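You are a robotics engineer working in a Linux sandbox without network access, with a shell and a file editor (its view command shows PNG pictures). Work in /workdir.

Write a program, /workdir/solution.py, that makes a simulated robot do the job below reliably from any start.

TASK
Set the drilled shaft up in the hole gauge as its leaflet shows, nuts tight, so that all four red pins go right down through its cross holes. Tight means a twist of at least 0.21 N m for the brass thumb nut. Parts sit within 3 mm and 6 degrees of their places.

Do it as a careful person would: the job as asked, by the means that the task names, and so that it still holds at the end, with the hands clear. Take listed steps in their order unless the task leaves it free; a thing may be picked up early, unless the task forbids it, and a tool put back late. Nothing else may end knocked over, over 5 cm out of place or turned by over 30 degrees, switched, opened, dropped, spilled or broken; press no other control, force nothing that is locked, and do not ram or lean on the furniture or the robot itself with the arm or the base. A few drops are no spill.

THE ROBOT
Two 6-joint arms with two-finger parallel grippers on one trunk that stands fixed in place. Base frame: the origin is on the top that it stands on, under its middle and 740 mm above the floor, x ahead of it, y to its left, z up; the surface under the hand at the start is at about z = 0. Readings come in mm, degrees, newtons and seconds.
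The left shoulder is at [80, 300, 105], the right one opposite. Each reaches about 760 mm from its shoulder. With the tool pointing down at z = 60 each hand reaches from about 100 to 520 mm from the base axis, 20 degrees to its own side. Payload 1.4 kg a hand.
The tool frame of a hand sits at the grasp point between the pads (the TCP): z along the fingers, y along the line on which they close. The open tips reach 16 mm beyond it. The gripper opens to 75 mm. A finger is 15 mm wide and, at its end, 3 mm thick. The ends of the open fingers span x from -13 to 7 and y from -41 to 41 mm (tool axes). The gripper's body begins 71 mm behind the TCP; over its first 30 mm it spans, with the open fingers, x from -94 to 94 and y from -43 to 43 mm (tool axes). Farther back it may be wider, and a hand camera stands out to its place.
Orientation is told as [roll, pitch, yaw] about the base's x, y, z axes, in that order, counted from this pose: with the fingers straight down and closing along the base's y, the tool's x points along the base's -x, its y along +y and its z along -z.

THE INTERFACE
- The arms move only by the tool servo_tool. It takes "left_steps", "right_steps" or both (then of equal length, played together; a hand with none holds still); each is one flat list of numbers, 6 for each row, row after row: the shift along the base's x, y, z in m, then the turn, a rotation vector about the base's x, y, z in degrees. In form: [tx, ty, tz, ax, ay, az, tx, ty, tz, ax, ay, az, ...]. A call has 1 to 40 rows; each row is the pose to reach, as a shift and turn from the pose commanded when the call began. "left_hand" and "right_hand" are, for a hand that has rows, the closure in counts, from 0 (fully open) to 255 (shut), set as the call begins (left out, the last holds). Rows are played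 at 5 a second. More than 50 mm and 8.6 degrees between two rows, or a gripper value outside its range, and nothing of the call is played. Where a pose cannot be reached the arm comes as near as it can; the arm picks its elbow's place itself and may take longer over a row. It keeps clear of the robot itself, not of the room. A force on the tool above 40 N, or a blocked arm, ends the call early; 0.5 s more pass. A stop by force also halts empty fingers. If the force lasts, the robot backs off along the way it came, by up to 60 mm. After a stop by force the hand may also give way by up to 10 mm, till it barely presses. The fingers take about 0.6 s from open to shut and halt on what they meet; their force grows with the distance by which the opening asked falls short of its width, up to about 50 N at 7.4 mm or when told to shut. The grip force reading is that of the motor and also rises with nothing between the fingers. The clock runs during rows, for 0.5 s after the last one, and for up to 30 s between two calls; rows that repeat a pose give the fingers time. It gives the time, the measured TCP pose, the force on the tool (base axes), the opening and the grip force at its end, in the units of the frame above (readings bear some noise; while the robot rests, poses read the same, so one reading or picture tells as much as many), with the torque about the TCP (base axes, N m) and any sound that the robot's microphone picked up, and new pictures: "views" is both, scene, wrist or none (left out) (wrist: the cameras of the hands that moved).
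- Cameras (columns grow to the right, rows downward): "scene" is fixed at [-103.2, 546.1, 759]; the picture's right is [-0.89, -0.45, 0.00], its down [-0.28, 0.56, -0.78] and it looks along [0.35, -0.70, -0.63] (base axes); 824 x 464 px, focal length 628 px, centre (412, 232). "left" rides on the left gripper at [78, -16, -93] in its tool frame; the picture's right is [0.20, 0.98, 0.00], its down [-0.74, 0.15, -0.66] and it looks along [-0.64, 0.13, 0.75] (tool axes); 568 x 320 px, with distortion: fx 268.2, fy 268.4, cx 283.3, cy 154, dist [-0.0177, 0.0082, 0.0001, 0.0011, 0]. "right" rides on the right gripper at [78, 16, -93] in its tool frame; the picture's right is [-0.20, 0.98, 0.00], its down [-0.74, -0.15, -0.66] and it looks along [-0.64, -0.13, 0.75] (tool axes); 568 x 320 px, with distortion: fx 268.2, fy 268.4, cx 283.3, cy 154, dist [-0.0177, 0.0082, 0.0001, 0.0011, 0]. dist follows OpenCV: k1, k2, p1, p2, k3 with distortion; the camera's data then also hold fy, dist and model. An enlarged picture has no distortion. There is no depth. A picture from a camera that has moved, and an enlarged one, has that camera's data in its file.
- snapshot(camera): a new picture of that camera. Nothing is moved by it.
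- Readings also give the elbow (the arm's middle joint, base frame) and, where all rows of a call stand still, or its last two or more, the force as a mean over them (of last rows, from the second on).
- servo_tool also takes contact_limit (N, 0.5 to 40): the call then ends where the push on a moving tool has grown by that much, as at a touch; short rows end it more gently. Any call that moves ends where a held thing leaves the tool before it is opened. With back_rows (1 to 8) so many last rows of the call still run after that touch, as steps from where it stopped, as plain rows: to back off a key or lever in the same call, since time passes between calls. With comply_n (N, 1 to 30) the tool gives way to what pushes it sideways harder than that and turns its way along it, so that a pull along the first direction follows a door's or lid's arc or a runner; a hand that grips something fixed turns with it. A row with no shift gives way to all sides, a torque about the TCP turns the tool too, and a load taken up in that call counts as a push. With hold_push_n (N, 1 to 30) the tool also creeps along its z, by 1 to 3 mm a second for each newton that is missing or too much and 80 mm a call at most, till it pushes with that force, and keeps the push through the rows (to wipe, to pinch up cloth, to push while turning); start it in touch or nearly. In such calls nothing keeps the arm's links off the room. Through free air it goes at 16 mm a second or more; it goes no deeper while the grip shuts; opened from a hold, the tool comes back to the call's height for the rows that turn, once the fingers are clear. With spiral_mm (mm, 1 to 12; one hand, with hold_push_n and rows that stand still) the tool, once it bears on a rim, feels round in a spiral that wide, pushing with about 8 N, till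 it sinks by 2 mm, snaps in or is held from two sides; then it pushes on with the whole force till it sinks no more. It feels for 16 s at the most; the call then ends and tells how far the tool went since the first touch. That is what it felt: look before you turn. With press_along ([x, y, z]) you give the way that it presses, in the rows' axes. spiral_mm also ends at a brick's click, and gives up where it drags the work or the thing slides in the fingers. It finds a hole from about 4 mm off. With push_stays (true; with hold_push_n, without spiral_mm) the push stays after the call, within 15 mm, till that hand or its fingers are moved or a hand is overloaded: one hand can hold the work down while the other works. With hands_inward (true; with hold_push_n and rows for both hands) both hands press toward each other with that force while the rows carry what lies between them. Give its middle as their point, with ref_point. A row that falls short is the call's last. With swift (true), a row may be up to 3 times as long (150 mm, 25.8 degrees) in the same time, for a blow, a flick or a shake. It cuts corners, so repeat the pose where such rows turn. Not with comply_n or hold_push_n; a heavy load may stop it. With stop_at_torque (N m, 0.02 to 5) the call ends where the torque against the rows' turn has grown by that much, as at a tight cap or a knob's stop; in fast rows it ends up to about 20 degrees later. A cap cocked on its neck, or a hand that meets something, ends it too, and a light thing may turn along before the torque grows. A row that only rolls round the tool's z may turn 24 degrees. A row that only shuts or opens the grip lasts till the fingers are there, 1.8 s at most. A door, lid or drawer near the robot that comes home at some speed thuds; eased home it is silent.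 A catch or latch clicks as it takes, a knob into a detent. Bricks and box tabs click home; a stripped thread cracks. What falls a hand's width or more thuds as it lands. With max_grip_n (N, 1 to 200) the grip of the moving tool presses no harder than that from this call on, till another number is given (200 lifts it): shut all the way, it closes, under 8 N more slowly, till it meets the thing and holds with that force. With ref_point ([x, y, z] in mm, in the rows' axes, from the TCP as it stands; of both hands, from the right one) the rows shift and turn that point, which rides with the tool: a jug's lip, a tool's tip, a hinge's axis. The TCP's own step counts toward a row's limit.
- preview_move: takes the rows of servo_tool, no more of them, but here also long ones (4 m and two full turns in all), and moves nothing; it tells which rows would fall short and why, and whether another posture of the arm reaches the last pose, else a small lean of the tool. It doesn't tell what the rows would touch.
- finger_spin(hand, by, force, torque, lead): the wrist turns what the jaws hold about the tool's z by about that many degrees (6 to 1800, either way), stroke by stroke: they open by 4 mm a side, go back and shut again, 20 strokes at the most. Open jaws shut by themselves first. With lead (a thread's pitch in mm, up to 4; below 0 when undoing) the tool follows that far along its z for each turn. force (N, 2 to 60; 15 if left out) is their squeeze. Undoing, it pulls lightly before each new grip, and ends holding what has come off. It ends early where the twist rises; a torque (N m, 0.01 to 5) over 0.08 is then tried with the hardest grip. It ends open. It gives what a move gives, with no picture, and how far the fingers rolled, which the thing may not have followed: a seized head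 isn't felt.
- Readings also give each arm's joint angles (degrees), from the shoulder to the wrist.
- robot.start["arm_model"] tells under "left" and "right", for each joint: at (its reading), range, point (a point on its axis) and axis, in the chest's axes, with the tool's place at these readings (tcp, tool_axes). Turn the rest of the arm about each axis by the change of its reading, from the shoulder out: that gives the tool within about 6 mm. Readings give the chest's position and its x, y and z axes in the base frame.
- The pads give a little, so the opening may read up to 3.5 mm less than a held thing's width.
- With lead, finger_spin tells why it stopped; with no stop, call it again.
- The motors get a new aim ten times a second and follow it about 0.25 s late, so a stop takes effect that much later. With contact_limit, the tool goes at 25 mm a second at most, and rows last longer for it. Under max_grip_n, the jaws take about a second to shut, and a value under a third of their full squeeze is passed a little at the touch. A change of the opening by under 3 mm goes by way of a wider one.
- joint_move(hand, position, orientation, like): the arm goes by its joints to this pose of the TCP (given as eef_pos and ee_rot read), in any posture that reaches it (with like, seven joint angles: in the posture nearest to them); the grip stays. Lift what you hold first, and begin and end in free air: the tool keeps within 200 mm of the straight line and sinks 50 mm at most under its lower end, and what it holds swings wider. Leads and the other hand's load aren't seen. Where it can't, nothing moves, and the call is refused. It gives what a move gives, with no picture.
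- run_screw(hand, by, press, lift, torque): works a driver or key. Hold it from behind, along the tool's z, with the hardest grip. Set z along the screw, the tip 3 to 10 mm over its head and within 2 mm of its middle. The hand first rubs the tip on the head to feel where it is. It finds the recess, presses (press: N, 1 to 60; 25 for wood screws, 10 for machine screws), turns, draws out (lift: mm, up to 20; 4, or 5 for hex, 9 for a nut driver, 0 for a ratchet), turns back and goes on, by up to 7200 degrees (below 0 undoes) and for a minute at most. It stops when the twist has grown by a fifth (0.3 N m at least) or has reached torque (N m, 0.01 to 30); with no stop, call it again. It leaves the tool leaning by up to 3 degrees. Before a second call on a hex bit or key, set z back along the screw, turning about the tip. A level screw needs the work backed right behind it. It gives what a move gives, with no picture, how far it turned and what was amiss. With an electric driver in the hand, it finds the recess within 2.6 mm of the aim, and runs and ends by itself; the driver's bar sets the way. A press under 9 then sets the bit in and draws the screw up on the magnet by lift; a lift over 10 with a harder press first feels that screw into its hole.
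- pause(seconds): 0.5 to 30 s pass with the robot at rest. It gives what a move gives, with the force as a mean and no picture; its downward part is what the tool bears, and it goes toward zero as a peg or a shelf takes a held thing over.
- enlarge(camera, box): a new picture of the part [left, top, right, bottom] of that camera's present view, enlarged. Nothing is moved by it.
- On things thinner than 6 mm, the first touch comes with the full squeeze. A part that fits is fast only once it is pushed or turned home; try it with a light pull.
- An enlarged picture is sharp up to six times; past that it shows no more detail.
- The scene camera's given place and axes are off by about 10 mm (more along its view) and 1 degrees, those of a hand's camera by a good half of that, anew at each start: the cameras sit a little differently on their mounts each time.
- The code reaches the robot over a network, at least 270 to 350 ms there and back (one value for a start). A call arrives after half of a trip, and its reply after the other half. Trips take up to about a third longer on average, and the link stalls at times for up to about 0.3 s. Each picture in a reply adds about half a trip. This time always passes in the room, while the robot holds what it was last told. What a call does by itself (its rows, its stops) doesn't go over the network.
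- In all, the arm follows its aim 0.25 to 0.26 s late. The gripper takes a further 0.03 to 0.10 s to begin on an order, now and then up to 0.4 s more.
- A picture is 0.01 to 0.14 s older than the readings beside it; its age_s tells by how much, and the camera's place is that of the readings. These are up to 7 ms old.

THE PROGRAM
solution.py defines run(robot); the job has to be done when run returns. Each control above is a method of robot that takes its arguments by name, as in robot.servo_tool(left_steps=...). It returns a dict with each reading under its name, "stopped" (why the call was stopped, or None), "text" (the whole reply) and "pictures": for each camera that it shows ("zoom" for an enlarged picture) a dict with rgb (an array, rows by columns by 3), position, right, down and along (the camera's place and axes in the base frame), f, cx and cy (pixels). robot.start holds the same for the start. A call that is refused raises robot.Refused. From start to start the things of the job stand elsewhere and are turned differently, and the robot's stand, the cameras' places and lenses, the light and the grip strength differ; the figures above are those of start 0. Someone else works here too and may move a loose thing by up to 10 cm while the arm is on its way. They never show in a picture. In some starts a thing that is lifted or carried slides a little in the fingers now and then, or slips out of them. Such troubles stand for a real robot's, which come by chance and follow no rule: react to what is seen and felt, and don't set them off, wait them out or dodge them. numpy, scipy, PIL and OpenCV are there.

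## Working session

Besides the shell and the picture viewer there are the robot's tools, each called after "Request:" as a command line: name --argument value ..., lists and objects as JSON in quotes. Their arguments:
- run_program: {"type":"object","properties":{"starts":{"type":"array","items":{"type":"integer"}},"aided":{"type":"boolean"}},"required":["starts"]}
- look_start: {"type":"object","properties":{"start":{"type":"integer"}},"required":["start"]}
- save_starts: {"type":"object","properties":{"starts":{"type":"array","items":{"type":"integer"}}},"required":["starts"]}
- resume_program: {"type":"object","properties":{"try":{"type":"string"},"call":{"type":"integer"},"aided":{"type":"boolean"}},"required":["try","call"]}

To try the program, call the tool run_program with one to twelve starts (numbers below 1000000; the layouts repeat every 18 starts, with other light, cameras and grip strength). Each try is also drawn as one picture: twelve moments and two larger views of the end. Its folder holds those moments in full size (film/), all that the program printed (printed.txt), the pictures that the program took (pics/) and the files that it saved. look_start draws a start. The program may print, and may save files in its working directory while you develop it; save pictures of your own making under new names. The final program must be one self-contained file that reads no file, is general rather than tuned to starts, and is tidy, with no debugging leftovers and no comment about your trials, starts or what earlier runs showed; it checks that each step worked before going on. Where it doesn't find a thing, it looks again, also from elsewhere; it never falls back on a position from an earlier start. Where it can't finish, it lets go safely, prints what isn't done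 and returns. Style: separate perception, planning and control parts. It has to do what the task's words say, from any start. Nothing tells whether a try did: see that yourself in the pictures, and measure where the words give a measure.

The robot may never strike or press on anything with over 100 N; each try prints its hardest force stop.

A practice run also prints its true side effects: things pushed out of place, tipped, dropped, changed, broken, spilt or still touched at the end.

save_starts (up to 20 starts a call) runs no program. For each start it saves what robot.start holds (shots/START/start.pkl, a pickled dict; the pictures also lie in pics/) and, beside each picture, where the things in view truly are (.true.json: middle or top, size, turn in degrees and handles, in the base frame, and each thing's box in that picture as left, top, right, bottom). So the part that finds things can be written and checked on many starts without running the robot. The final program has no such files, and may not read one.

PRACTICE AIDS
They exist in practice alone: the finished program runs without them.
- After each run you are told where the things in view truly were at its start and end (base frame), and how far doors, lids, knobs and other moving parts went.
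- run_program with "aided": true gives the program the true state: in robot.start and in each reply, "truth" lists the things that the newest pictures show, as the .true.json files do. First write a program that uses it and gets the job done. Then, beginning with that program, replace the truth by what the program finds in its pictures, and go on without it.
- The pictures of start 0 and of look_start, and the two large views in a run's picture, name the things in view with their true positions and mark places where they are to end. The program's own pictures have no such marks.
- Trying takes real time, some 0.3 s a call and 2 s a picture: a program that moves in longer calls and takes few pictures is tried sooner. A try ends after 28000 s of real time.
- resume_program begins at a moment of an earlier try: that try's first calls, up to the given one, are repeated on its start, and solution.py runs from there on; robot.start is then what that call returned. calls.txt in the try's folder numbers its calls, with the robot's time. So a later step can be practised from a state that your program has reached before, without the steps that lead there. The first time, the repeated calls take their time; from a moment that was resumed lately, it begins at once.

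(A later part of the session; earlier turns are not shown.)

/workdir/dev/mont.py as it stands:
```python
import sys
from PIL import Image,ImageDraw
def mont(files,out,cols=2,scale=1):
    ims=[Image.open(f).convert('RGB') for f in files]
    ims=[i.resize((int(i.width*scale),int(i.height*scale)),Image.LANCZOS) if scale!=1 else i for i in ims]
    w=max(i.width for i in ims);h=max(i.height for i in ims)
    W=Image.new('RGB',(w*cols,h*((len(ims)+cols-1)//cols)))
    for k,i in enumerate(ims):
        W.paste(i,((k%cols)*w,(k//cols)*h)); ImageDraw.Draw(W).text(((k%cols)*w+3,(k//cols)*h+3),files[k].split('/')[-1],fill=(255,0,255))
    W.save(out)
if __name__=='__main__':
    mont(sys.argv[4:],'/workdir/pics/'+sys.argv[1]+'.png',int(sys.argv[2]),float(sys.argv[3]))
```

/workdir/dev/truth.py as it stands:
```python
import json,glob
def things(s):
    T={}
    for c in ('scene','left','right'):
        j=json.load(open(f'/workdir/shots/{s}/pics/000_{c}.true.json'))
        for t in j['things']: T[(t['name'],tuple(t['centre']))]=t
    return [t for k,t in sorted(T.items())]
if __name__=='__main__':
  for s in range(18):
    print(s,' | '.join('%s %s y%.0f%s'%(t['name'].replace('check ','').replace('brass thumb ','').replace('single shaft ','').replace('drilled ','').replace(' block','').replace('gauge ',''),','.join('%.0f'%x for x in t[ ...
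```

View /workdir/start0/pics/000_scene.png

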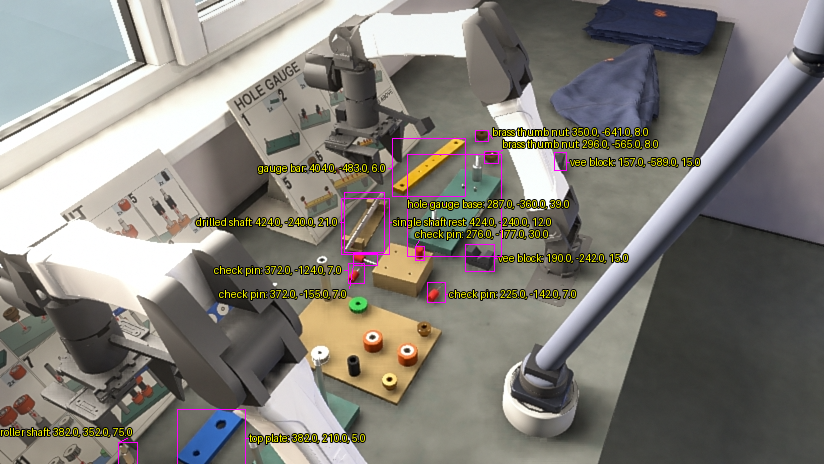

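```bash
cd /workdir; ls pics | head -50; ls runs/012_start4; cut -c1-230 runs/012_start4/log.txt | grep -v "gauge" | head -120
```

```text
a.png
b.png
d12.png
d14.png
d3.png
d8.png
m0.png
m1.png
m2.png
calls.txt
film
film.png
log.txt
ov
pics
plays.pkl
printed.txt
solution.py
state_212.pkl
state_416.pkl
   0 MOVE call 212 real 1 thumb nut 1 right c5 from [ 280. -317.    1.] tilt 1>0 open 50>50 w30 
 584     confirm thumb nut s0.97 v1.00 [280.1, -318.6, 1.8] 171.7 #1
 592     at grip thumb nut s0.99 v1.00  [0.9, 0.3, 1.2] #2
 595 gripped 28.4 29.5
 598     load thumb nut s0.95 v0.67  [-0.1, -0.2, -0.2, 0.1, -0.9, -0.0] #3
 604     load thumb nut s0.99 v0.67  [-0.1, 0.0, 0.1, 0.1, 0.0, -0.0] #4
 604   sight thumb nut 1 [[2.8, 1.1, 24.8], [2.9, 0.9, 24.8]] cmd [0.7, 0.6, 24.4] F [-2.0, -1.5, -2.1] w 28.4
 608     load thumb nut s0.98 v0.67  [-0.1, 0.0, 0.1, 0.1, -0.0, -0.0] #6
 608   sight thumb nut 1 [[0.3, 0.4, 17.2], [0.3, 0.4, 17.2]] cmd [0.1, 0.3, 17.1] F [0.1, 0.7, -0.7] w 28.4
 612     load thumb nut s0.98 v0.67  [-0.0, 0.0, -0.0, 0.1, 0.0, 0.0] #8
 612   sight thumb nut 1 [[-1.5, 0.3, 16.6], [-1.4, 0.3, 16.6]] cmd [-1.2, 0.3, 16.7] F [1.4, 0.7, 0.3] w 28.4
 616     load thumb nut s0.98 v0.67  [0.1, -0.0, -0.1, -0.1, -0.1, -0.0] #10
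 616   sight thumb nut 1 [[0.9, -0.1, 17.1], [0.9, -0.1, 17.1]] cmd [0.6, -0.1, 17.2] F [1.2, 0.2, -1.5] w 28.4
 620     load thumb nut s0.97 v0.67  [-0.0, 0.0, 0.0, 0.1, -0.0, -0.0] #12
 620   sight thumb nut 1 [[-0.2, -0.5, 17.4], [-0.2, -0.5, 17.4]] cmd [-0.1, -0.4, 17.4] F [0.6, 0.6, -0.8] w 28.4
 624     load thumb nut s0.97 v0.67  [0.1, 0.0, 0.3, 0.5, -0.3, 0.0] #14
 624   sight thumb nut 1 [[0.5, 0.1, 7.8], [0.4, -0.1, 7.8]] cmd [-0.2, -0.0, 7.6] F [-0.4, 1.0, -1.5] w 28.4
 630 turned -195.09143478329165 -355.0914347832917 8.210545457015172 [-0.8, -0.0, 7.5] [-0.1, -0.6, 1.0, -0.9, 0.1, 0.7] [-0.06, -0.31, 0.06] [1.5, 1.6, -1.3] 28.4
 638     at grip thumb nut s0.99 v1.00  [0.2, -0.1, 6.5, 0.1, -0.5, -0.1, 1.3, -1.0, 22.2] #17
 648 turned -120.09143478329165 -355.0914347832917 8.449440069265188 [0.1, -0.4, 7.3] [0.1, -0.4, 1.1, -1.1, 0.1, 1.1] [-0.13, -0.03, 0.05] [0.3, 1.2, 1.7] 28.7
 656     at grip thumb nut s0.99 v1.00  [1.0, 0.6, 6.8, 0.3, -0.4, -0.1, 1.4, 0.4, 22.3] #19
 666 turned -120.09143478329165 -355.0914347832917 8.468675824256326 [-0.5, -0.5, 8.0] [0.1, -0.6, 1.3, -1.3, 0.3, 1.2] [-0.08, -0.22, 0.04] [-0.5, 0.9, 0.3] 29.2
 674     at grip thumb nut s1.00 v1.00  [0.6, 0.7, 6.0, 0.4, -0.0, 0.0, 0.9, -0.1, 23.1] #21
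 684 turned -120.09143478329165 -355.0914347832917 8.413751482596307 [-0.7, -0.2, 7.4] [0.2, -0.5, 1.3, -1.2, 0.4, 1.2] [-0.04, -0.28, 0.03] [0.7, 0.8, 3.1] 28.2
 691     at grip thumb nut s0.99 v1.00  [0.7, 0.7, 5.3, 0.4, -0.1, 0.0, 0.9, 0.2, 23.5] #23
 702 turned -120.09143478329165 -355.0914347832917 8.546209109238369 [-1.2, -0.9, 7.3] [-0.1, -0.6, 1.6, -1.6, 0.3, 1.1] [0.0, -0.34, 0.06] [-0.2, -0.4, 1.7] 28.7
 710     at grip thumb nut s0.99 v1.00  [0.7, 0.8, 4.3, 0.9, -0.5, 0.1, 1.9, 0.3, 24.2] #25
 720 turned -120.09143478329165 -355.0914347832917 8.604781042009794 [-1.5, -1.6, 7.0] [-0.3, -0.4, 1.5, -1.7, 0.2, 0.9] [0.07, -0.33, 0.06] [1.3, -0.2, 3.3] 29.1
 727     at grip thumb nut s0.99 v1.00  [0.9, 0.9, 3.9, 0.7, -0.2, -0.1, 0.4, 1.1, 25.1] #27
 737 turned -120.09143478329165 -355.0914347832917 8.528336526301944 [-2.0, -0.7, 7.3] [-0.2, -0.3, 1.5, -1.5, 0.4, 1.0] [-0.06, 0.01, 0.08] [2.5, 0.7, 4.3] 28.5
 745     at grip thumb nut s0.42 v1.00  [-0.3, -0.4, 9.0, 0.6, -0.5, -0.1, -0.6, 0.3, 20.0] #29
 755 turned -120.09143478329165 -355.0914347832917 7.974260856538967 [-1.2, -0.6, 8.0] [-0.1, -0.5, 0.7, -0.6, 0.3, 0.5] [-0.09, 0.07, 0.06] [3.3, 1.4, 2.0] 28.3
 764     at grip thumb nut s0.41 v1.00  [-0.2, -0.6, 8.3, 0.9, 0.0, 0.1, -0.1, 0.2, 21.3] #31
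 774 turned -120.09143478329165 -355.0914347832917 8.552330831249183 [-1.1, -0.8, 8.5] [-0.1, -0.7, 1.2, -1.2, 0.1, 1.0] [-0.03, -0.07, 0.11] [1.8, 1.3, 3.1] 28.1
 781     at grip thumb nut s0.41 v1.00  [0.1, -0.1, 9.1, 0.4, -0.1, 0.0, -0.4, 0.0, 21.3] #33
 792 turned -120.09143478329165 -355.0914347832917 8.161494131502998 [-3.6, 2.8, 10.4] [-0.1, -0.7, 1.4, -0.5, 0.5, 0.7] [0.02, -0.03, 0.05] [2.8, 1.3, 1.4] 0.0
 800     at grip thumb nut s0.41 v1.00  [0.3, 0.1, 9.3, 0.2, 0.3, -0.0, 0.7, 0.6, 22.7] #35
 810 turned -120.09143478329165 -355.0914347832917 8.039742162154413 [-3.2, 2.9, 10.2] [-0.1, -0.6, 1.3, -0.4, 0.4, 0.5] [0.06, 0.04, 0.05] [2.9, 0.8, 1.4] 0.0
 818     at grip thumb nut s0.42 v1.00  [0.3, 0.1, 9.7, 0.1, 0.2, -0.0, -0.3, 0.3, 22.3] #37
 829 turned -120.09143478329165 -355.0914347832917 8.011523551230212 [-2.6, 2.8, 10.1] [-0.1, -0.7, 1.3, -0.4, 0.3, 0.6] [-0.02, 0.03, 0.02] [1.5, 1.6, 0.9] 0.0
 837     at grip thumb nut s0.38 v1.00  [0.3, -0.7, 10.3, -0.1, 0.2, -0.1, -1.0, 1.5, 21.9] #39
 848 turned -120.09143478329165 -355.0914347832917 8.017915239213611 [-1.2, 2.5, 10.4] [0.2, -0.7, 1.2, -0.5, 0.3, 0.8] [-0.06, 0.06, 0.06] [3.6, 1.9, 1.8] 0.1
 856     at grip thumb nut s0.38 v1.00  [0.2, 0.0, 10.0, -0.2, 0.5, 0.1, 0.5, 0.7, 22.2] #41
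 866 turned -120.09143478329165 -355.0914347832917 8.09228026741018 [-2.9, 3.4, 10.2] [-0.1, -1.0, 1.4, -0.4, 0.3, 0.6] [0.03, -0.02, 0.04] [2.4, 0.9, 0.7] 0.2
 874     at grip thumb nut s0.38 v1.00  [-0.6, -0.6, 9.9, -0.3, 0.4, 0.1, -0.1, 1.0, 21.6] #43
 885 turned -120.09143478329165 -355.0914347832917 8.155978806729307 [-2.1, 1.3, 10.3] [-0.1, -0.7, 1.3, -0.8, 0.2, 0.6] [0.01, 0.07, 0.04] [4.2, 0.8, 0.7] 0.0
 893     at grip thumb nut s0.42 v1.00  [1.2, 1.0, 11.3, 0.3, -0.6, -0.2, -0.6, 0.7, 20.9] #45
 903 turned -120.09143478329165 -355.0914347832917 7.98269226068298 [-2.0, 3.2, 11.9] [-0.0, -0.8, 1.4, -0.6, 0.2, 0.6] [0.01, -0.03, 0.03] [2.8, 0.2, 0.2] 0.0
 911     at grip thumb nut s0.37 v1.00  [-0.5, -0.7, 10.4, -0.0, 0.8, 0.1, -0.5, 0.8, 22.7] #47
 922 turned -120.09143478329165 -355.0914347832917 8.162339662385067 [-3.0, 2.5, 10.2] [-0.2, -0.9, 1.3, -0.4, 0.2, 0.5] [0.02, -0.07, 0.04] [-0.2, -0.1, -0.2] 0.0
 930     at grip thumb nut s0.41 v1.00  [0.5, 0.3, 10.1, -0.2, 0.3, 0.1, -0.2, 0.6, 21.2] #49
 940 turned -120.09143478329165 -355.0914347832917 7.614131647538322 [-2.9, 4.0, 10.3] [-0.0, -0.9, 1.4, -0.4, 0.3, 0.2] [0.01, -0.01, 0.05] [3.3, 1.9, 0.9] 0.2
 948     at grip thumb nut s0.39 v1.00  [0.2, -0.5, 10.6, -0.2, 0.1, 0.0, 0.1, 1.6, 21.0] #51
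 959 turned -120.09143478329165 -355.0914347832917 8.01516974405306 [-2.4, 3.7, 10.8] [0.0, -1.0, 1.5, -0.5, 0.2, 0.6] [-0.03, -0.02, 0.04] [2.8, 1.3, 0.8] 0.0
 967     at grip thumb nut s0.39 v1.00  [-0.2, -0.2, 10.6, 0.1, 0.3, 0.0, -0.8, 0.7, 21.3] #53
 978 turned -120.09143478329165 -355.0914347832917 7.94684915952901 [-1.6, 1.8, 11.0] [0.1, -0.7, 1.2, -0.7, 0.3, 0.6] [-0.02, -0.06, 0.05] [-0.3, 0.5, -0.1] 0.4
 986     at grip thumb nut s0.40 v1.00  [0.0, -0.3, 10.8, -0.0, 0.3, -0.1, -0.2, -0.1, 22.0] #55
 997 turned -120.09143478329165 -355.0914347832917 7.794719629053454 [-1.6, 2.5, 11.0] [0.1, -0.7, 1.2, -0.5, 0.2, 0.5] [0.01, 0.02, 0.06] [3.1, 1.9, 1.1] 0.0
1004     at grip thumb nut s0.41 v1.00  [0.7, 0.6, 10.5, -0.1, 0.3, -0.0, -0.1, 0.6, 21.6] #57
1015 turned -120.09143478329165 -355.0914347832917 8.08321462235452 [-2.0, 3.0, 10.6] [-0.0, -0.9, 1.3, -0.5, 0.1, 0.6] [0.05, -0.09, 0.05] [-0.6, -0.1, 0.4] 0.0
1023     at grip thumb nut s0.42 v1.00  [0.9, 0.5, 10.6, -0.4, -0.1, -0.2, -0.1, 0.8, 22.7] #59
1034 turned -120.09143478329165 -355.0914347832917 8.013222956795653 [-2.2, 3.3, 10.7] [0.1, -1.0, 1.5, -0.6, 0.3, 0.7] [0.0, 0.02, 0.04] [1.4, 0.6, 2.1] 0.0
1042     at grip thumb nut s0.40 v1.00  [-0.0, -0.5, 10.7, -0.3, 0.3, 0.1, -0.1, 0.3, 20.9] #61
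1052 turned -120.09143478329165 -355.0914347832917 8.052302441600572 [-2.8, 3.1, 10.2] [-0.1, -0.8, 1.1, -0.2, 0.3, 0.5] [-0.03, -0.06, 0.01] [3.0, 0.6, 2.7] 0.0
1060     at grip thumb nut s0.38 v1.00  [-0.6, -0.5, 10.0, 0.1, 0.6, -0.0, -0.2, 1.3, 21.4] #63
1071 turned -120.09143478329165 -355.0914347832917 7.840752273873308 [-2.9, 3.8, 10.5] [0.1, -1.0, 1.5, -0.5, 0.5, 0.5] [-0.03, -0.05, 0.04] [0.5, 0.3, 0.4] 0.0
1079     at grip thumb nut s0.38 v1.00  [-0.5, -0.4, 10.1, 0.3, 0.5, 0.1, -0.9, 0.6, 22.3] #65
1090 turned -120.09143478329165 -355.0914347832917 7.906358108958881 [-2.6, 3.6, 10.3] [-0.0, -1.0, 1.5, -0.5, 0.3, 0.5] [-0.04, -0.04, 0.02] [1.8, 0.4, 0.7] 0.0
1097     at grip thumb nut s0.41 v1.00  [0.7, 0.3, 10.3, -0.1, 0.1, 0.0, -0.5, 1.2, 21.7] #67
1108 turned -120.09143478329165 -355.0914347832917 8.108693659640464 [-3.5, 4.9, 10.6] [0.0, -1.3, 1.8, -0.4, 0.4, 0.7] [-0.01, 0.0, 0.06] [1.2, 1.5, 1.7] 0.1
1116     at grip thumb nut s0.39 v1.00  [0.4, -0.5, 10.6, 0.2, 0.5, -0.0, -0.3, 1.3, 21.1] #69
1126 turned -120.09143478329165 -355.0914347832917 7.685987768178878 [-2.2, 2.3, 10.7] [-0.1, -0.6, 1.1, -0.5, 0.2, 0.2] [0.04, 0.02, 0.04] [2.2, 0.7, 1.3] 0.0
1134     at grip thumb nut s0.40 v1.00  [0.6, 0.6, 10.7, -0.3, 0.3, -0.0, 0.1, 1.5, 21.4] #71
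1145 turned -120.09143478329165 -355.0914347832917 8.044401914886773 [-3.2, 4.1, 10.8] [-0.1, -1.1, 1.6, -0.4, 0.2, 0.5] [0.01, -0.01, 0.05] [2.2, 0.2, 0.8] 0.0
1153     at grip thumb nut s0.38 v1.00  [-0.3, -1.0, 9.8, -0.6, 0.2, 0.1, -0.7, 1.5, 22.0] #73
1163 turned -120.09143478329165 -355.0914347832917 8.010139207853893 [-2.4, 2.8, 10.3] [-0.1, -0.8, 1.4, -0.6, 0.3, 0.6] [-0.08, 0.04, 0.06] [3.8, -0.1, 0.8] 0.0
1171     at grip thumb nut s0.40 v1.00  [0.6, 0.6, 10.6, 0.2, 0.4, 0.0, -0.7, 0.9, 22.0] #75
1182     check thumb nut s0.99 v1.00  [[0.2, 0.4, 1.3], [0.4, 0.3, 1.3]] #77
1182 MOVE call 416 real 490 thumb nut 2 right c16 from [ 345. -259.    1.] tilt 1>0 open 50>50 w30 
1190     confirm thumb nut s0.98 v1.00 [344.3, -259.9, 1.8] 169.0 #78
1198     at grip thumb nut s0.99 v1.00  [0.9, 0.1, -0.4] #79
1201 gripped 28.6 29.5
1204     load thumb nut s0.98 v0.66  [-0.5, -0.1, 0.9, 0.3, 0.4, -0.0] #80
1210     load thumb nut s1.00 v0.66  [0.4, 0.1, -0.6, 0.2, -0.8, -0.0] #81
1210   sight thumb nut 2 [[1.4, 0.4, 29.5], [1.9, 0.3, 29.5]] cmd [0.8, -0.2, 27.1] F [-1.7, -3.4, -1.4] w 28.6
1215     load thumb nut s1.00 v0.67  [0.1, -0.0, -0.2, -0.0, -0.0, -0.0] #83
1215   sight thumb nut 2 [[-1.0, -0.9, 17.6], [-1.0, -0.9, 17.6]] cmd [-0.9, -1.1, 17.6] F [-0.7, -2.0, -0.5] w 28.6
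1219     load thumb nut s1.00 v0.68  [0.0, -0.0, -0.0, -0.0, 0.0, 0.0] #85
1219   sight thumb nut 2 [[0.4, -0.8, 14.9], [0.3, -0.8, 14.9]] cmd [0.3, -0.6, 15.3] F [-2.1, -3.4, -1.5] w 28.6
1222     load thumb nut s1.00 v0.68  [-0.0, 0.1, -0.0, 0.1, 0.0, 0.0] #87
1222   sight thumb nut 2 [[-0.3, 0.7, 16.1], [-0.2, 0.7, 16.1]] cmd [-0.1, 0.5, 16.3] F [1.4, 2.6, 0.9] w 28.6
1226     load thumb nut s1.00 v0.68  [0.0, -0.0, -0.0, -0.1, 0.0, -0.0] #89
1226   sight thumb nut 2 [[0.5, -0.7, 17.3], [0.4, -0.7, 17.3]] cmd [0.3, -0.6, 17.3] F [-0.6, -1.2, -1.2] w 28.6
1230     load thumb nut s1.00 v0.68  [0.0, 0.0, -0.0, 0.0, 0.0, 0.0] #91
1230   sight thumb nut 2 [[0.3, 0.5, 18.2], [0.3, 0.5, 18.2]] cmd [0.4, 0.5, 18.0] F [-0.8, -1.2, -1.8] w 28.6
1234     load thumb nut s0.99 v0.66  [0.3, 0.1, -0.1, 0.4, -0.6, -0.0] #93
1234   sight thumb nut 2 [[1.3, -0.4, 9.0], [1.4, -0.4, 9.0]] cmd [-0.2, 0.1, 7.9] F [-1.5, -3.2, -2.1] w 28.6
1238     load thumb nut s0.97 v0.68  [0.1, 0.0, -0.1, 0.2, -0.2, 0.0] #95
1238   sight thumb nut 2 [[1.5, -0.3, 9.1], [1.5, -0.4, 9.1]] cmd [0.8, 0.0, 6.0] F [1.0, 3.7, 2.5] w 28.6
1238 turned -165.1929585420691 -165.1929585420691 -165.1929585420691 [0.5, -0.8, 9.1] [-0.0, 0.3, 0.2, -0.4, -0.1, -0.2] [0.04, -0.09, -0.01] [1.0, 3.7, 2.5] 28.6
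1244     at grip thumb nut s0.99 v1.00  [0.4, -0.3, 8.3, 0.7, 0.8, -0.1, 0.5, 1.1, 19.7] #98
1247 turned -165.1929585420691 -165.1929585420691 -165.33902240309973 [0.7, -0.5, 9.3] [-0.0, 0.0, 0.0, -0.3, 0.0, -0.1] [0.03, -0.04, 0.0] [-0.1, -0.9, -0.3] 28.6
1252     at grip thumb nut s0.99 v1.00  [0.6, -0.4, 8.4, 0.6, 0.8, -0.0, -1.1, 0.3, 19.5] #100
1255 turned -165.1929585420691 -165.1929585420691 -165.2655855133872 [1.9, 0.1, 9.9] [0.1, 0.2, -0.2, -0.2, 0.1, 0.1] [0.01, 0.01, -0.01] [0.4, 0.4, -0.5] 28.5
1260     at grip thumb nut s0.98 v1.00  [0.5, -0.4, 8.3, 0.4, 1.0, 0.1, 0.5, 0.9, 22.3] #102
1262 turned -165.1929585420691 -165.1929585420691 -165.09420968615515 [-0.4, -1.1, 12.4] [0.1, 0.2, 0.3, -0.4, 0.2, 0.1] [-0.03, 0.03, -0.01] [0.0, 1.5, 0.6] 28.5
1267     at grip thumb nut s0.93 v1.00  [1.2, -0.2, 9.1, 0.4, -1.3, -0.1, 1.5, 0.5, 24.6] #104
1270 turned -165.1929585420691 -165.1929585420691 -165.32392182161857 [0.4, -0.4, 15.1] [0.1, 0.3, 0.1, -0.2, 0.3, -0.0] [0.08, -0.05, -0.02] [-1.5, -1.9, -0.2] 28.4
1275     at grip thumb nut s0.45 v1.00  [0.2, -0.3, 16.0, 0.7, 0.2, -0.0, -0.7, 1.3, 19.0] #106
1278 turned -165.1929585420691 -165.1929585420691 -165.35737690961756 [1.0, 0.2, 16.9] [0.2, 0.1, 0.2, -0.3, 0.2, 0.0] [-0.06, 0.05, -0.04] [2.0, 2.2, 1.1] 28.4
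1283     at grip thumb nut s0.42 v1.00  [0.8, -0.2, 17.2, 0.5, -0.3, -0.1, -0.2, 1.3, 22.5] #108
1286 turned -165.1929585420691 -165.1929585420691 -165.2152326673925 [0.6, 1.2, 20.9] [0.0, 0.2, 0.6, -0.4, -0.1, 0.0] [0.01, -0.02, 0.02] [0.1, -0.1, 0.4] 0.0
1292     at grip thumb nut s0.39 v1.00  [0.5, -0.4, 19.6, 0.1, 0.7, -0.1, -0.3, 1.3, 21.5] #110
1295 turned -165.1929585420691 -165.1929585420691 -165.28479926972113 [-0.2, 1.4, 23.1] [0.1, 0.0, 0.4, -0.1, -0.1, 0.1] [-0.02, -0.02, -0.04] [1.4, 1.9, 1.0] 0.0
1300     at grip thumb nut s0.35 v1.00  [0.6, -0.4, 20.4, -0.2, 1.3, 0.1, -0.7, 0.4, 23.3] #112
1304 turned -165.1929585420691 -165.1929585420691 -165.11838035526534 [0.2, 0.4, 26.1] [0.1, 0.3, 0.2, -0.2, -0.1, 0.1] [-0.02, -0.01, 0.0] [-0.3, 0.0, -0.5] 0.2
1309     at grip thumb nut s0.17 v1.00  [0.0, -0.0, 26.8, 0.2, 0.1, 0.1, 0.3, 1.2, 17.1] #114
1312 turned -165.1929585420691 -165.1929585420691 -164.92233879441824 [-0.5, 1.3, 25.9] [0.0, -0.4, 0.6, -0.5, -0.1, 0.2] [-0.03, 0.01, 0.02] [0.9, 1.5, 0.4] 0.3
1318     at grip thumb nut s0.15 v1.00  [-0.1, -0.1, 26.8, -0.2, 0.2, 0.0, 0.6, 1.3, 17.0] #116
1321 turned -165.1929585420691 -165.1929585420691 -165.0238528186787 [-1.1, 1.0, 25.8] [0.0, -0.5, 0.8, -0.5, -0.1, 0.2] [-0.01, 0.04, 0.03] [0.1, -0.2, -1.6] 0.2
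```

```bash
cd /workdir/dev; python3 - <<'E'
import pickle,numpy as np
P=pickle.load(open('/workdir/runs/012_start4/plays.pkl','rb'))
print(len(P))
for p in P[:26]+P[200//2+20:200//2+45]:
    print('%5.0f'%p[0],p[2],p[3],p[4],np.round(p[5]).astype(int),np.round(p[5]-p[6],2),p[7])
E
```

```text
300
  584 22 follow travel [ -3   2 117  62  90  -3] [-0.98  0.63  1.65 -1.37 -0.65 -0.52] False
  588 14 glide settle [ -4   3 120  57  90  -4] [-0.59  0.24  0.78 -0.92 -0.76 -0.42] False
  592 17 glide pick [ -4   5 124  52  90  -4] [-0.13  0.04  0.35 -0.39 -0.16 -0.26] False
  595 3 grip pick [ -4   5 124  52  90  -4] [-0.07  0.02  0.37 -0.4  -0.06 -0.31] False
  598 11 glide pick [ -4   3 121  56  90  -4] [-0.21  0.12 -0.15  0.2  -0.15 -0.24] True
  604 20 follow travel [ 38   6 101  73  90 -38] [ 0.46  0.55 -0.46  0.37 -0.04 -0.42] True
  608 12 glide settle [ 38   7 102  71  90 -38] [ 0.33 -0.01  0.1  -0.09  0.18  0.07] True
  612 11 glide settle [ 38   7 102  71  90 -38] [-0.23 -0.19  0.16  0.12 -0.01 -0.04] True
  616 11 glide settle [ 38   7 102  72  90 -38] [ 0.22  0.08 -0.19  0.05 -0.04  0.  ] True
  620 11 glide settle [ 38   7 102  72  90 -38] [-0.05  0.2  -0.14  0.11  0.07 -0.05] True
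  624 12 glide insert [ 38   7 104  69  90 -38] [-0.06 -0.23  0.21 -0.28 -0.29 -0.13] True
  630 21 tighten insert [ 22  -4 116  68  90 104] [-0.08 -0.63  1.01 -0.87  0.07  0.73] True
  632 3 grip tighten [ 22  -4 116  68  90 104] [ 0.07 -0.63  0.96 -0.83  0.07  0.68] True
  636 15 tighten insert [  41   -5  116   69   90 -110] [-0.08 -0.25  0.61 -0.18 -0.22 -0.28] True
  638 6 glide tighten [  41   -5  116   68   90 -110] [ 0.03  0.28  0.13 -0.36  0.16  0.03] True
  641 3 grip tighten [  41   -5  116   68   90 -110] [ 0.1   0.25  0.15 -0.2   0.32  0.19] True
  648 31 tighten insert [ 22  -4 116  68  89 104] [ 0.1  -0.39  1.07 -1.09  0.08  1.15] True
  650 3 grip tighten [ 22  -4 116  68  89 104] [ 0.06 -0.36  1.02 -1.06  0.09  0.7 ] True
  654 15 tighten insert [  40   -4  115   69   89 -110] [-0.21 -0.2   0.75 -0.21 -0.18 -0.38] True
  656 6 glide tighten [  40   -4  116   69   89 -110] [-0.08  0.14  0.17 -0.27  0.03 -0.05] True
  659 3 grip tighten [  40   -4  116   69   89 -110] [-0.14  0.17  0.16 -0.29  0.03 -0.11] True
  666 31 tighten insert [ 22  -4 116  68  89 104] [ 0.1  -0.58  1.31 -1.3   0.26  1.16] True
  668 3 grip tighten [ 22  -4 116  68  89 104] [ 0.03 -0.46  1.   -1.    0.24  0.69] True
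  672 15 tighten insert [  40   -5  115   69   89 -110] [ 0.04 -0.79  1.09 -0.36  0.12 -0.  ] True
  674 6 glide tighten [  40   -4  116   69   89 -110] [ 0.03  0.04  0.13 -0.19  0.02  0.08] True
  677 3 grip tighten [  40   -4  116   69   89 -110] [-0.05  0.05  0.14 -0.21  0.02  0.1 ] True
 1027 3 grip tighten [  40   -5  115   70   89 -110] [ 0.34 -0.1   0.55 -0.4   0.19  0.41] True
 1034 31 tighten insert [ 22  -4 115  69  89 104] [ 0.07 -1.02  1.46 -0.56  0.29  0.68] True
 1036 3 grip tighten [ 22  -4 115  69  89 104] [-0.06 -0.87  1.51 -1.64  0.5   0.46] True
 1040 15 tighten insert [  41   -5  115   70   89 -110] [ 0.22 -0.5   0.93 -0.38 -0.02 -0.18] True
 1042 6 glide tighten [  41   -5  115   69   89 -110] [ 0.06 -0.15  0.28 -0.21  0.04 -0.04] True
 1045 3 grip tighten [  41   -5  115   69   89 -110] [ 0.   -0.07  0.23 -0.15  0.08 -0.1 ] True
 1052 31 tighten insert [ 22  -4 115  69  89 104] [-0.1  -0.8   1.12 -0.18  0.27  0.55] True
 1054 3 grip tighten [ 22  -4 115  69  89 104] [ 0.07 -0.58  1.14 -1.46  0.63  0.54] True
 1058 15 tighten insert [  40   -4  115   70   89 -110] [-0.11 -0.72  1.07 -0.19 -0.1  -0.38] True
 1060 6 glide tighten [  40   -4  115   69   89 -110] [ 0.08 -0.2   0.36 -0.15  0.27  0.11] True
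 1064 3 grip tighten [  40   -4  115   69   89 -110] [ 0.13 -0.24  0.45 -0.19  0.27  0.07] True
 1071 31 tighten insert [ 22  -4 115  69  90 104] [ 0.09 -1.01  1.52 -0.51  0.46  0.52] True
 1073 3 grip tighten [ 22  -4 115  69  90 104] [ 0.01 -0.96  1.51 -0.48  0.34  0.54] True
 1077 15 tighten insert [  40   -5  115   70   89 -110] [-0.01 -0.53  1.13 -0.41  0.02 -0.08] True
 1079 6 glide tighten [  40   -5  115   69   89 -110] [ 0.18 -0.16  0.54 -0.43  0.13  0.1 ] True
 1082 3 grip tighten [  40   -5  115   69   89 -110] [ 0.06 -0.25  0.62 -0.4   0.04  0.09] True
 1090 31 tighten insert [ 22  -4 115  69  89 104] [-0.02 -0.99  1.45 -0.47  0.26  0.48] True
 1091 3 grip tighten [ 22  -4 115  69  89 104] [-0.01 -0.92  1.45 -1.41  0.47  0.3 ] True
 1095 15 tighten insert [  40   -5  115   70   89 -110] [ 0.24 -0.74  1.23 -0.38  0.1   0.03] True
 1097 6 glide tighten [  40   -5  115   69   89 -110] [ 0.11 -0.09  0.35 -0.11  0.01  0.1 ] True
 1101 3 grip tighten [  40   -5  115   69   89 -110] [ 0.14 -0.02  0.3  -0.04  0.04  0.13] True
 1108 31 tighten insert [ 22  -4 115  69  89 104] [ 0.01 -1.32  1.76 -0.42  0.41  0.71] True
 1110 3 grip tighten [ 22  -4 115  69  89 104] [-0.16 -1.05  1.48 -1.42  0.46  0.25] True
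 1114 15 tighten insert [  40   -5  115   70   89 -110] [ 0.19 -0.76  1.09 -0.21 -0.07 -0.42] True
 1116 6 glide tighten [  40   -5  115   69   89 -110] [ 0.16 -0.18  0.33 -0.14  0.21  0.26] True
```

```bash
cd /workdir/dev; sed -n 1,60p e2.py | cut -c1-220; ls ../runs/004_start11 ../runs/003_start11
```

```text
from dbg import *
import t_base,truth
BY={s:(286.6,-60) for s in range(18)};BY.update({10:(287,-10),12:(287,-10),5:(237,-10),1:(287,-110),16:(286,-260),0:(287,-360),8:(287,-360)})
def which(robot):
    sc=robot.start['pictures']['scene']['position']
    for s in range(18):
        if np.allclose(json.load(open(f'/workdir/shots/{s}/pics/000_scene.json'))['position'],sc,atol=.3): return s
def pack(v,**k):
    for p in v.pictures: p.rgb=p.rgb.astype(np.uint8)
    return dict(pics=v.pictures,joints=v.joints,opening=v.opening,side=v.model.side,**k)
def run(robot):
    s=which(robot);G=pose((*BY[s],0),rot_z(-90));log=[]
    room=[upright_box((-300,0,0),(300,30,330),0,G@pose((0,185,0),rot_x(-25))),upright_box((-900,0,0),(-330,30,330),0,G@pose((0,185,0),rot_x(-25))),upright_box((-900,-130,0),(-294,130,145),0,G)]
    unknown=Obstacles(ROBOT_BOXES+room+[upright_box((100,-900,0),(480,900,85))]);low=Obstacles(ROBOT_BOXES+room+[upright_box((100,-900,0),(480,900,40)),upright_box((-125,-45,0),(125,45,80),0,G)])
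    hand=hand_spheres(75);arms={h:Arm(robot,h) for h in SIDE}
    base=t_base.build(dict(h=15.1,px=101.4,pr=10,ph=50.2,pc=1.5,sr=4,sh=74.4,sc=.9,dx=61,dy=13,dr=3,dh=23,dc=1,L=125,W=45))
    PARK=np.array([-35,-15,85,80,90,0.])
    def go(a,q,ob,**k):
        a.follow(route(a.model,a.aim,q,ob,hand),**k)
    for a in arms.values():
        a.follow([straight(a.model,a.tool,shifted(a.tool,(-10,0,90)))]);go(a,PARK,unknown)
    for h,a in arms.items():
        if h=='left' and G[1,3]<-200: continue
        V=[]
        for q in varied_viewpoints(a.model,G[:3,3]+15*Z,unknown,a.aim,9):
            go(a,q,unknown,look=True);V.append(View(a))
        mean=Picture(a.reply['pictures'][h]);mean.rgb=np.mean([v.pictures[0].rgb for v in V],0)
        sc=a.model.find_mount(mean);S=[]
        for v in V:
            f=fit_shape(base,inverse(v.camera)@G,spread(8,4,inverse(G)@a.model.tool(v.joints)),v.pictures,[v.hand_cover],(30,15,8,4,2,1))
            if f.score>.7: S.append((v.joints,f.pose))
            log.append(pack(v,what='cal',fit=f))
        print(h,'mount',sc,as_move(inverse(MOUNTS[h])@a.model.mount),len(S),a.model.calibrate(G,S),a.model.offsets,a.model.sag,as_move(a.model.stand))
        for x,y in itertools.product((-130,110),(330,110) if h=='right' else (-110,-230) ):
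            for _ in (0,):
                q,sight=best_viewpoint(a.model,carry(G,(y,x,0)),320,unknown,a.aim)
                if q is not None: go(a,q,unknown,look=True);log.append(pack(View(a),what='survey'))
        if s in (11,3):
          for t in truth.things(s):
            c=np.array(t['centre'])
            if any(w in t['name'] for w in('check pin','vee','brass thumb','gauge bar','drilled')) and (c[1]>0)==(h=='left'):
              for off in ((0,) if t['size'][0]<100 else (-85,0,85)):
                p=c+rot_z(t['yaw'])@(off,0,0);sh=[]
                for k in range(3 if t['size'][0]<100 else 2):
                    q,sight=best_viewpoint(a.model,p,190,low,a.aim,sh)
                    if q is None: continue
                    sh+=[sight,sight];go(a,q,low,look=True);v=View(a);a.zoom(v,carry(inverse(v.camera),p+32*np.r_[np.eye(3),-np.eye(3)]),6);log.append(pack(v,what=t))
          if h=='right':
            for off in (-80,80):
                p=carry(G,(off,0,35));sh=[]
                for k in range(3):
                    q,sight=best_viewpoint(a.model,p,190,low,a.aim,sh)
                    sh+=[sight,sight];go(a,q,low,look=True);v=View(a);a.zoom(v,carry(inverse(v.camera),p+40*np.r_[np.eye(3),-np.eye(3)]),6);log.append(pack(v,what='base'))
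        go(a,PARK,unknown)
    pickle.dump((log,{h:a.model for h,a in arms.items()},G),open('log.pkl','wb'))
../runs/003_start11:
calls.txt
film
film.png
log.pkl
pics
printed.txt
solution.py

../runs/004_start11:
calls.txt
film
film.png
pics
printed.txt
solution.py
```

```bash
cd /workdir; grep -v -E "cand|search|calib" runs/011_start4/log.txt | sed -n '/MOVE.*vee block 2/,/MOVE.*thumb nut 1/p' | cut -c1-170 | grep -v "gauge" | head -70
```

```text
 305 MOVE call 105 real 215 vee block 2 right c27 from [369. -49.  -0.] tilt 1>0 open 53>66 w46 
 309     confirm vee block s0.86 v1.00 [369.5, -48.9, -0.2] 172.0 #69
 318     at grip vee block s0.91 v1.00  [-1.0, 0.3, 1.6] #70
 321     at grip vee block s0.91 v1.00  [0.2, 0.6, 0.6] #71
 324 gripped 46.0 46
 327     load vee block s0.87 v0.85  [0.1, -0.2, -0.1, -0.0, -0.2, -0.4] #72
 331     load vee block s0.90 v0.85  [-0.0, -0.0, -0.0, -0.0, 0.0, -0.0] #73
 331   sight vee block 2 [[1.6, 0.3, 18.2], [1.6, 0.3, 17.8]] cmd [0.3, 0.1, 21.9] F [1.9, 2.3, -1.0] w 46.0
 335     load vee block s0.91 v0.85  [-0.0, -0.0, -0.0, -0.0, -0.0, -0.0] #75
 335   sight vee block 2 [[-0.5, -0.9, 11.5], [-0.7, -0.9, 11.5]] cmd [-0.6, -0.8, 11.9] F [-0.4, -1.3, -2.2] w 46.0
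 339     load vee block s0.91 v0.85  [-0.0, -0.0, 0.0, -0.0, 0.0, -0.0] #77
 339   sight vee block 2 [[0.1, 0.2, 11.3], [0.2, 0.2, 11.2]] cmd [0.0, 0.3, 11.8] F [-1.2, -1.2, -3.1] w 46.0
 343     load vee block s0.88 v0.85  [-0.0, 0.0, 0.0, 0.0, 0.1, -0.0] #79
 343   sight vee block 2 [[0.5, -0.1, 1.1], [0.6, -0.1, 1.1]] cmd [0.8, 0.1, 1.2] F [-0.4, -0.7, -2.3] w 46.0
 347     load vee block s0.89 v0.85  [-0.0, -0.0, 0.0, -0.0, 0.0, -0.0] #81
 347   sight vee block 2 [[0.4, -0.0, 1.1], [0.5, -0.0, 1.2]] cmd [0.5, -0.5, -2.8] F [0.4, 1.2, 0.4] w 46.0
 354     check vee block s0.94 v1.00  [[0.1, -0.1, 0.7], [0.2, -0.1, 0.8]] #84
 354 MOVE call 129 real 263 shaft left c124 from [424.  59.  16.] tilt 16>15 open 30>30 w10 relay [150.  10.   5.]
 371     confirm shaft s0.70 v0.87 [421.6, 60.9, 14.8] 168.8 
 380     at grip shaft s0.38 v0.89  [-0.5, -0.2, 3.7] #85
 383     at grip shaft s0.40 v0.88  [0.4, -0.4, 3.7] #86
 386     at grip shaft s0.41 v0.88  [0.2, -0.7, 3.5] #87
 388 gripped 9.4 10
 391     load shaft s0.67 v0.48  [0.4, 0.9, -0.4, -0.9, 0.2, -0.2] #88
 418     confirm shaft s0.54 v0.87 [148.5, 6.6, 5.3] 163.8 #89
 418 MOVE call 145 real 312 shaft right c31 from [150.   8.   4.] tilt 15>15 open 30>30 w10 
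 433     confirm shaft s0.54 v0.83 [147.6, 6.6, 4.0] 171.4 #90
 438     confirm pin s0.92 v0.51 [369.2, 157.7, 34.9] 376.6 
 438 MOVE call 151 real 333 shaft left c45 from [147.   4.   6.] tilt 3>30 open 30>30 w10 
 456     confirm shaft s0.76 v0.84 [148.0, 3.9, 5.6] 164.5 #94
 465     at grip shaft s0.89 v0.89  [-1.1, 0.2, 1.3] #95
 467 gripped 9.3 10
 470     load shaft s0.80 v0.49  [0.2, 0.3, -0.2, -0.1, -0.2, 0.3] #96
 470    route 0 2
 477     load shaft s0.84 v0.49  [-0.1, 0.0, 0.1, -0.2, -0.1, 0.0] #97
 477   sight shaft [[-0.3, -6.9, 17.1], [-0.3, -6.7, 17.1], [-0.3, -6.8, 17.2], [-0.3, -6.6, 17.2]] cmd [1.1, -1.4, 17.6] F [-1.2, 3.2, -0.8] w 9.2
 481     load shaft s0.86 v0.48  [-0.1, 0.0, 0.1, -0.1, -0.1, -0.0] #99
 481   sight shaft [[-0.6, -0.7, 6.2], [-0.6, -0.5, 6.2], [-0.6, -0.8, 6.4], [-0.6, -0.7, 6.4]] cmd [-0.6, -0.3, 7.0] F [0.0, 1.1, -1.1] w 9.2
 485     load shaft s0.86 v0.49  [0.0, -0.1, -0.0, -0.2, 0.1, 0.0] #101
 485   sight shaft [[-0.3, 0.7, 8.5], [-0.2, 0.6, 8.5], [-0.3, 0.5, 9.2], [-0.2, 0.4, 9.2]] cmd [-0.3, 0.6, 9.0] F [0.3, -4.0, -0.1] w 9.2
 489     load shaft s0.87 v0.49  [-0.0, 0.0, 0.0, 0.1, 0.0, -0.0] #103
 489   sight shaft [[-0.6, -2.0, 8.4], [-0.6, -1.9, 8.4], [-0.6, -1.7, 8.7], [-0.6, -1.6, 8.7]] cmd [-0.3, -1.6, 8.9] F [0.6, 0.3, -1.1] w 9.2
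 493     load shaft s0.88 v0.49  [0.2, -0.1, -0.1, -0.2, -0.3, 0.0] #105
 493   sight shaft [[0.1, 0.7, 12.0], [-0.1, 0.7, 12.0], [0.1, 1.0, 11.1], [-0.1, 1.0, 11.1]] cmd [-0.0, 0.7, 11.3] F [-0.5, 2.7, -1.4] w 9.2
 497     load shaft s0.84 v0.49  [0.0, 0.0, -0.0, 0.0, -0.1, -0.1] #107
 497   sight shaft [[0.7, 0.3, 10.5], [0.7, 0.2, 10.5], [0.7, 0.2, 10.3], [0.7, 0.1, 10.3]] cmd [0.6, 0.0, 10.4] F [-0.2, -0.1, -1.6] w 9.2
 501     load shaft s0.87 v0.48  [0.0, 0.0, 0.0, 0.0, -0.0, -0.0] #109
 501   sight shaft [[0.7, 0.3, 3.5], [0.6, 0.2, 3.5], [0.7, 0.4, 2.5], [0.6, 0.3, 2.5]] cmd [-0.2, 0.2, 0.3] F [0.0, 0.8, -0.9] w 9.2
 504     load shaft s0.87 v0.49  [-0.1, 0.0, 0.1, -0.0, 0.3, 0.1] #111
 504   sight shaft [[0.9, -0.0, 0.2], [0.8, -0.1, 0.2], [0.9, 0.1, -0.0], [0.8, -0.0, -0.0]] cmd [0.1, 0.3, -3.0] F [-1.2, 3.0, -0.6] w 9.2
 512     check shaft s0.82 v0.87  [[0.2, -0.2, 0.2], [0.3, -0.2, 0.2], [0.2, 0.0, 0.3], [0.3, 0.0, 0.3]] #114
 512 MOVE call 179 real 396 bar right c12 from [ 423. -189.    1.] tilt 1>0 open 48>48 w28 
 526     confirm bar s0.81 v0.73 [423.2, -189.8, 0.3] 174.4 #115
 534     at grip bar s0.85 v0.74  [1.3, 0.3, 1.8] #116
 537     at grip bar s0.87 v0.76  [-0.3, -2.0, -0.6] #117
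 540     at grip bar s0.83 v0.75  [-0.3, 0.3, 1.3] #118
 542 gripped 27.8 28
 545     load bar s0.98 v0.49  [0.1, -0.3, 0.0, -0.9, 0.0, -0.2] #119
 551     load bar s0.85 v0.49  [-0.0, -0.1, -0.0, -0.2, 0.0, 0.0] #120
 551   sight bar [[0.2, -0.3, 33.5], [0.2, 0.5, 33.0]] cmd [1.2, -0.1, 36.9] F [1.3, 2.2, -1.6] w 27.8
 555     load bar s0.87 v0.49  [-0.0, 0.0, 0.0, -0.0, -0.0, 0.0] #122
 555   sight bar [[-0.6, -2.1, 24.9], [-0.6, -1.5, 24.9]] cmd [-0.6, -1.5, 25.7] F [-0.1, -0.3, -3.1] w 27.8
 559     load bar s0.86 v0.49  [-0.0, -0.0, 0.0, -0.0, -0.0, -0.0] #124
 559   sight bar [[-0.8, -1.2, 28.8], [-0.8, -1.3, 29.3]] cmd [-0.8, -1.1, 29.1] F [-1.0, -1.2, -2.6] w 27.8
 563     load bar s0.86 v0.49  [-0.0, -0.0, 0.0, -0.1, -0.0, 0.0] #126
 563   sight bar [[1.0, 1.0, 27.6], [0.9, 0.6, 28.9]] cmd [0.7, 0.8, 28.4] F [-1.1, -0.8, -3.1] w 27.8
 567     load bar s0.85 v0.49  [0.0, 0.0, -0.0, 0.0, 0.0, -0.0] #128
 567   sight bar [[-0.2, 0.1, 29.7], [-0.2, -0.2, 29.5]] cmd [-0.1, -0.0, 29.6] F [-1.0, -1.0, -2.3] w 27.8
 571     load bar s0.88 v0.49  [0.0, 0.0, -0.0, 0.0, -0.0, -0.0] #130
 571   sight bar [[0.0, -0.0, 21.8], [0.0, -0.8, 22.1]] cmd [-0.2, -1.1, 19.8] F [1.3, 1.7, -0.9] w 27.8
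```

```bash
cd /workdir/dev; grep -E "calib|cand shaft|confirm shaft" ../runs/011_start4/log.txt | cut -c1-200 | head -20; python3 mont.py a 1 1 ../runs/011_start4/ov/085.jpg ../runs/011_start4/ov/087.jpg ../runs/011_start4/ov/088.jpg; python3 truth.py | sed -n 1,200p | grep -A14 -E "^(start )?4\b" | head -30
```

```text
  40 calib right 4 4
  40 calibrated right 4 0.28 frame [282.0, -59.2, 0.0] -90.3 off [0.1, 0.3, -0.6, 0.2, -0.1, 1.1] mount [2.2, -3.6, 3.3, -0.6, -0.2, -0.5]
  66 calib right 11 11
  66 calibrated right 11 0.52 frame [283.1, -59.9, 0.0] -89.9 off [-0.0, -0.3, -0.9, 0.6, 0.2, 0.6] mount [2.2, -4.3, 3.0, -0.8, -0.2, -0.5]
  96 calib left 4 4
  96 calibrated left 4 0.39 frame [283.1, -59.9, 0.0] -89.9 off [0.1, -0.3, -1.1, -2.2, -0.8, 1.2] mount [-0.1, -10.2, 8.6, -0.1, 0.4, -0.1]
 121 calib left 11 11
 121 calibrated left 11 0.43 frame [283.1, -59.9, 0.0] -89.9 off [-0.1, -0.8, -0.8, -2.6, -0.9, 0.9] mount [-0.0, -10.6, 8.6, -0.0, 0.4, -0.1]
 161     cand shaft s0.22 v0.96 [292.6, 156.9, 20.9] 0.35 #16
 168     cand shaft s0.30 v0.74 [394.9, 72.8, 21.1] 0.52 #22
 182     cand shaft s0.73 v1.00 [421.4, 59.3, 17.7] 0.88 #29
 191     confirm shaft s0.70 v0.80 [423.9, 59.3, 16.0] 208.4 
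 371     confirm shaft s0.70 v0.87 [421.6, 60.9, 14.8] 168.8 
 418     confirm shaft s0.54 v0.87 [148.5, 6.6, 5.3] 163.8 #89
 433     confirm shaft s0.54 v0.83 [147.6, 6.6, 4.0] 171.4 #90
 438     cand shaft s0.44 v1.00 [281.2, 211.0, 20.9] 0.47 #91
 438     cand shaft s0.93 v1.00 [147.4, 3.7, 5.6] 0.54 #92
 456     confirm shaft s0.76 v0.84 [148.0, 3.9, 5.6] 164.5 #94
4 nut 284,-318,8 y-166 | nut 348,-259,8 y134 | pin 117,136,7 y-96 t90 | pin 319,120,30 y81 | pin 363,114,30 y81 | pin 369,157,30 y81 | shaft 427,65,21 y-90 | bar 427,-190,6 y-90 | vee 239,-249,15 y-15 | vee 372,-48,15 y106
5 nut 294,-242,8 y-18 | nut 333,-119,8 y-18 | pin 98,176,7 y-25 t90 | pin 239,168,30 y90 | pin 300,145,7 y-45 t90 | pin 316,233,7 y163 t90 | shaft 384,157,21 y-102 | bar 401,-139,6 y-89 | pin holder 261,190,18 y-90 | vee 150,-221,15 y-21 | vee 298,-381,15 y49
6 nut 357,-231,8 y162 | nut 368,-131,8 y124 | pin 127,123,7 y-32 t90 | pin 289,118,30 y90 | pin 333,162,30 y90 | pin 341,88,7 y-78 t90 | shaft 415,55,21 y-88 | bar 420,-175,6 y-90 | pin holder 311,140,18 y-90 | vee 242,-255,15 y-19 | vee 397,-338,15 y-69
7 nut 236,-337,8 y77 | nut 300,-261,8 y61 | pin 178,126,30 y159 | pin 183,211,30 y90 t5 | pin 237,181,30 y82 | pin 351,143,7 y31 t90 | shaft 439,120,21 y-85 | bar 427,-182,6 y102 | vee 149,-5,15 y3 | vee 342,-423,15 y-33
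8 nut 333,-655,8 y-130 | nut 357,-594,8 y170 | pin 136,-129,7 y179 t90 | pin 363,-150,30 y83 | pin 379,-205,7 y-21 t90 | shaft 431,-205,21 y-91 t1 | bar 428,-544,6 y-83 | hole base 287,-360,39 y-90 | pin holder 338,-169,18 y-97 | vee 70,-491,15 y-106 | vee 192,-320,15 y53
9 nut 245,-389,8 y60 | nut 361,-262,8 y161 | pin 151,128,7 y80 t90 | pin 204,101,30 y89 | pin 248,100,30 y89 | pin 249,144,30 y89 | shaft 399,41,21 y-69 | bar 428,-210,6 y-90 | vee 160,-16,15 y128 | vee 279,-271,15 y31
10 nut 268,-202,8 y-88 | nut 342,-257,8 y89 | pin 117,87,7 y-150 t90 | pin 280,191,30 y86 | pin 324,188,30 y86 | pin 361,234,7 y-172 t90 | shaft 415,121,21 y-85 | bar 422,-131,6 y-96 | pin holder 304,211,18 y-94 | vee 185,-234,15 y62 | vee 279,-306,15 y-49
11 nut 240,-221,8 y164 | nut 310,-228,8 y129 | pin 259,137,30 y63 | pin 279,176,30 y63 | pin 318,156,30 y63 | pin 383,51,7 y51 t90 | shaft 450,94,21 y-89 | bar 434,-146,6 y80 | vee 159,-168,15 y-79 | vee 193,-325,15 y65
12 nut 335,-170,8 y-95 | nut 350,-234,8 y46 | pin 161,227,7 y-25 t90 | pin 307,194,30 y90 | pin 352,238,30 y90 | pin 359,156,7 y-87 t90 | shaft 427,120,21 y-91 | bar 421,-112,6 y-88 | pin holder 330,216,18 y-90 | vee 181,-184,15 y-9 | vee 189,-52,15 y-35
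13 nut 254,-249,8 y-116 | nut 325,-288,8 y12 | pin 224,113,7 y-86 t90 | pin 316,144,30 y96 | pin 355,192,30 y96 | pin 359,148,30 y96 | shaft 432,100,21 y-95 | bar 424,-193,6 y-93 | vee 95,-25,15 y60 | vee 157,-149,15 y-89
14 nut 337,-345,8 y13 | nut 368,-256,8 y-61 | pin 154,176,7 y-142 t90 | pin 317,134,30 y97 | pin 356,183,30 y97 | pin 360,118,30 y-61 t2 | shaft 427,65,21 y-90 | bar 426,-209,6 y-92 | vee 223,-275,15 y-134 | vee 288,-250,15 y134
15 nut 327,-279,8 y-68 | nut 436,-150,8 y85 | pin 191,206,7 y-87 t90 | pin 318,108,30 y90 | pin 362,108,30 y90 | pin 362,152,30 y90 | shaft 428,50,21 y-88 | bar 446,-302,6 y96 | vee 176,-199,15 y68 | vee 271,-298,15 y-167
16 nut 319,-424,8 y101 | nut 336,-487,8 y-2 | pin 103,-169,7 y-123 t90 | pin 149,-4,7 y162 t90 | pin 378,-78,7 y158 t90 | shaft 427,-135,21 y-90 | bar 414,-389,6 y-94 | hole base 286,-260,39 y-90 | vee 126,-492,15 y1 | vee 261,-485,15 y-51
17 nut 187,-204,8 y44 | nut 356,-253,8 y88 | pin 174,84,7 y55 t90 | pin 178,150,7 y-144 t90 | pin 364,208,29 y-156 t7 | shaft 410,111,21 y-91 | bar 407,-158,6 y87 | pin holder 326,173,18 y-79 | vee 177,35,15 y-80 | vee 212,-288,15 y24
```

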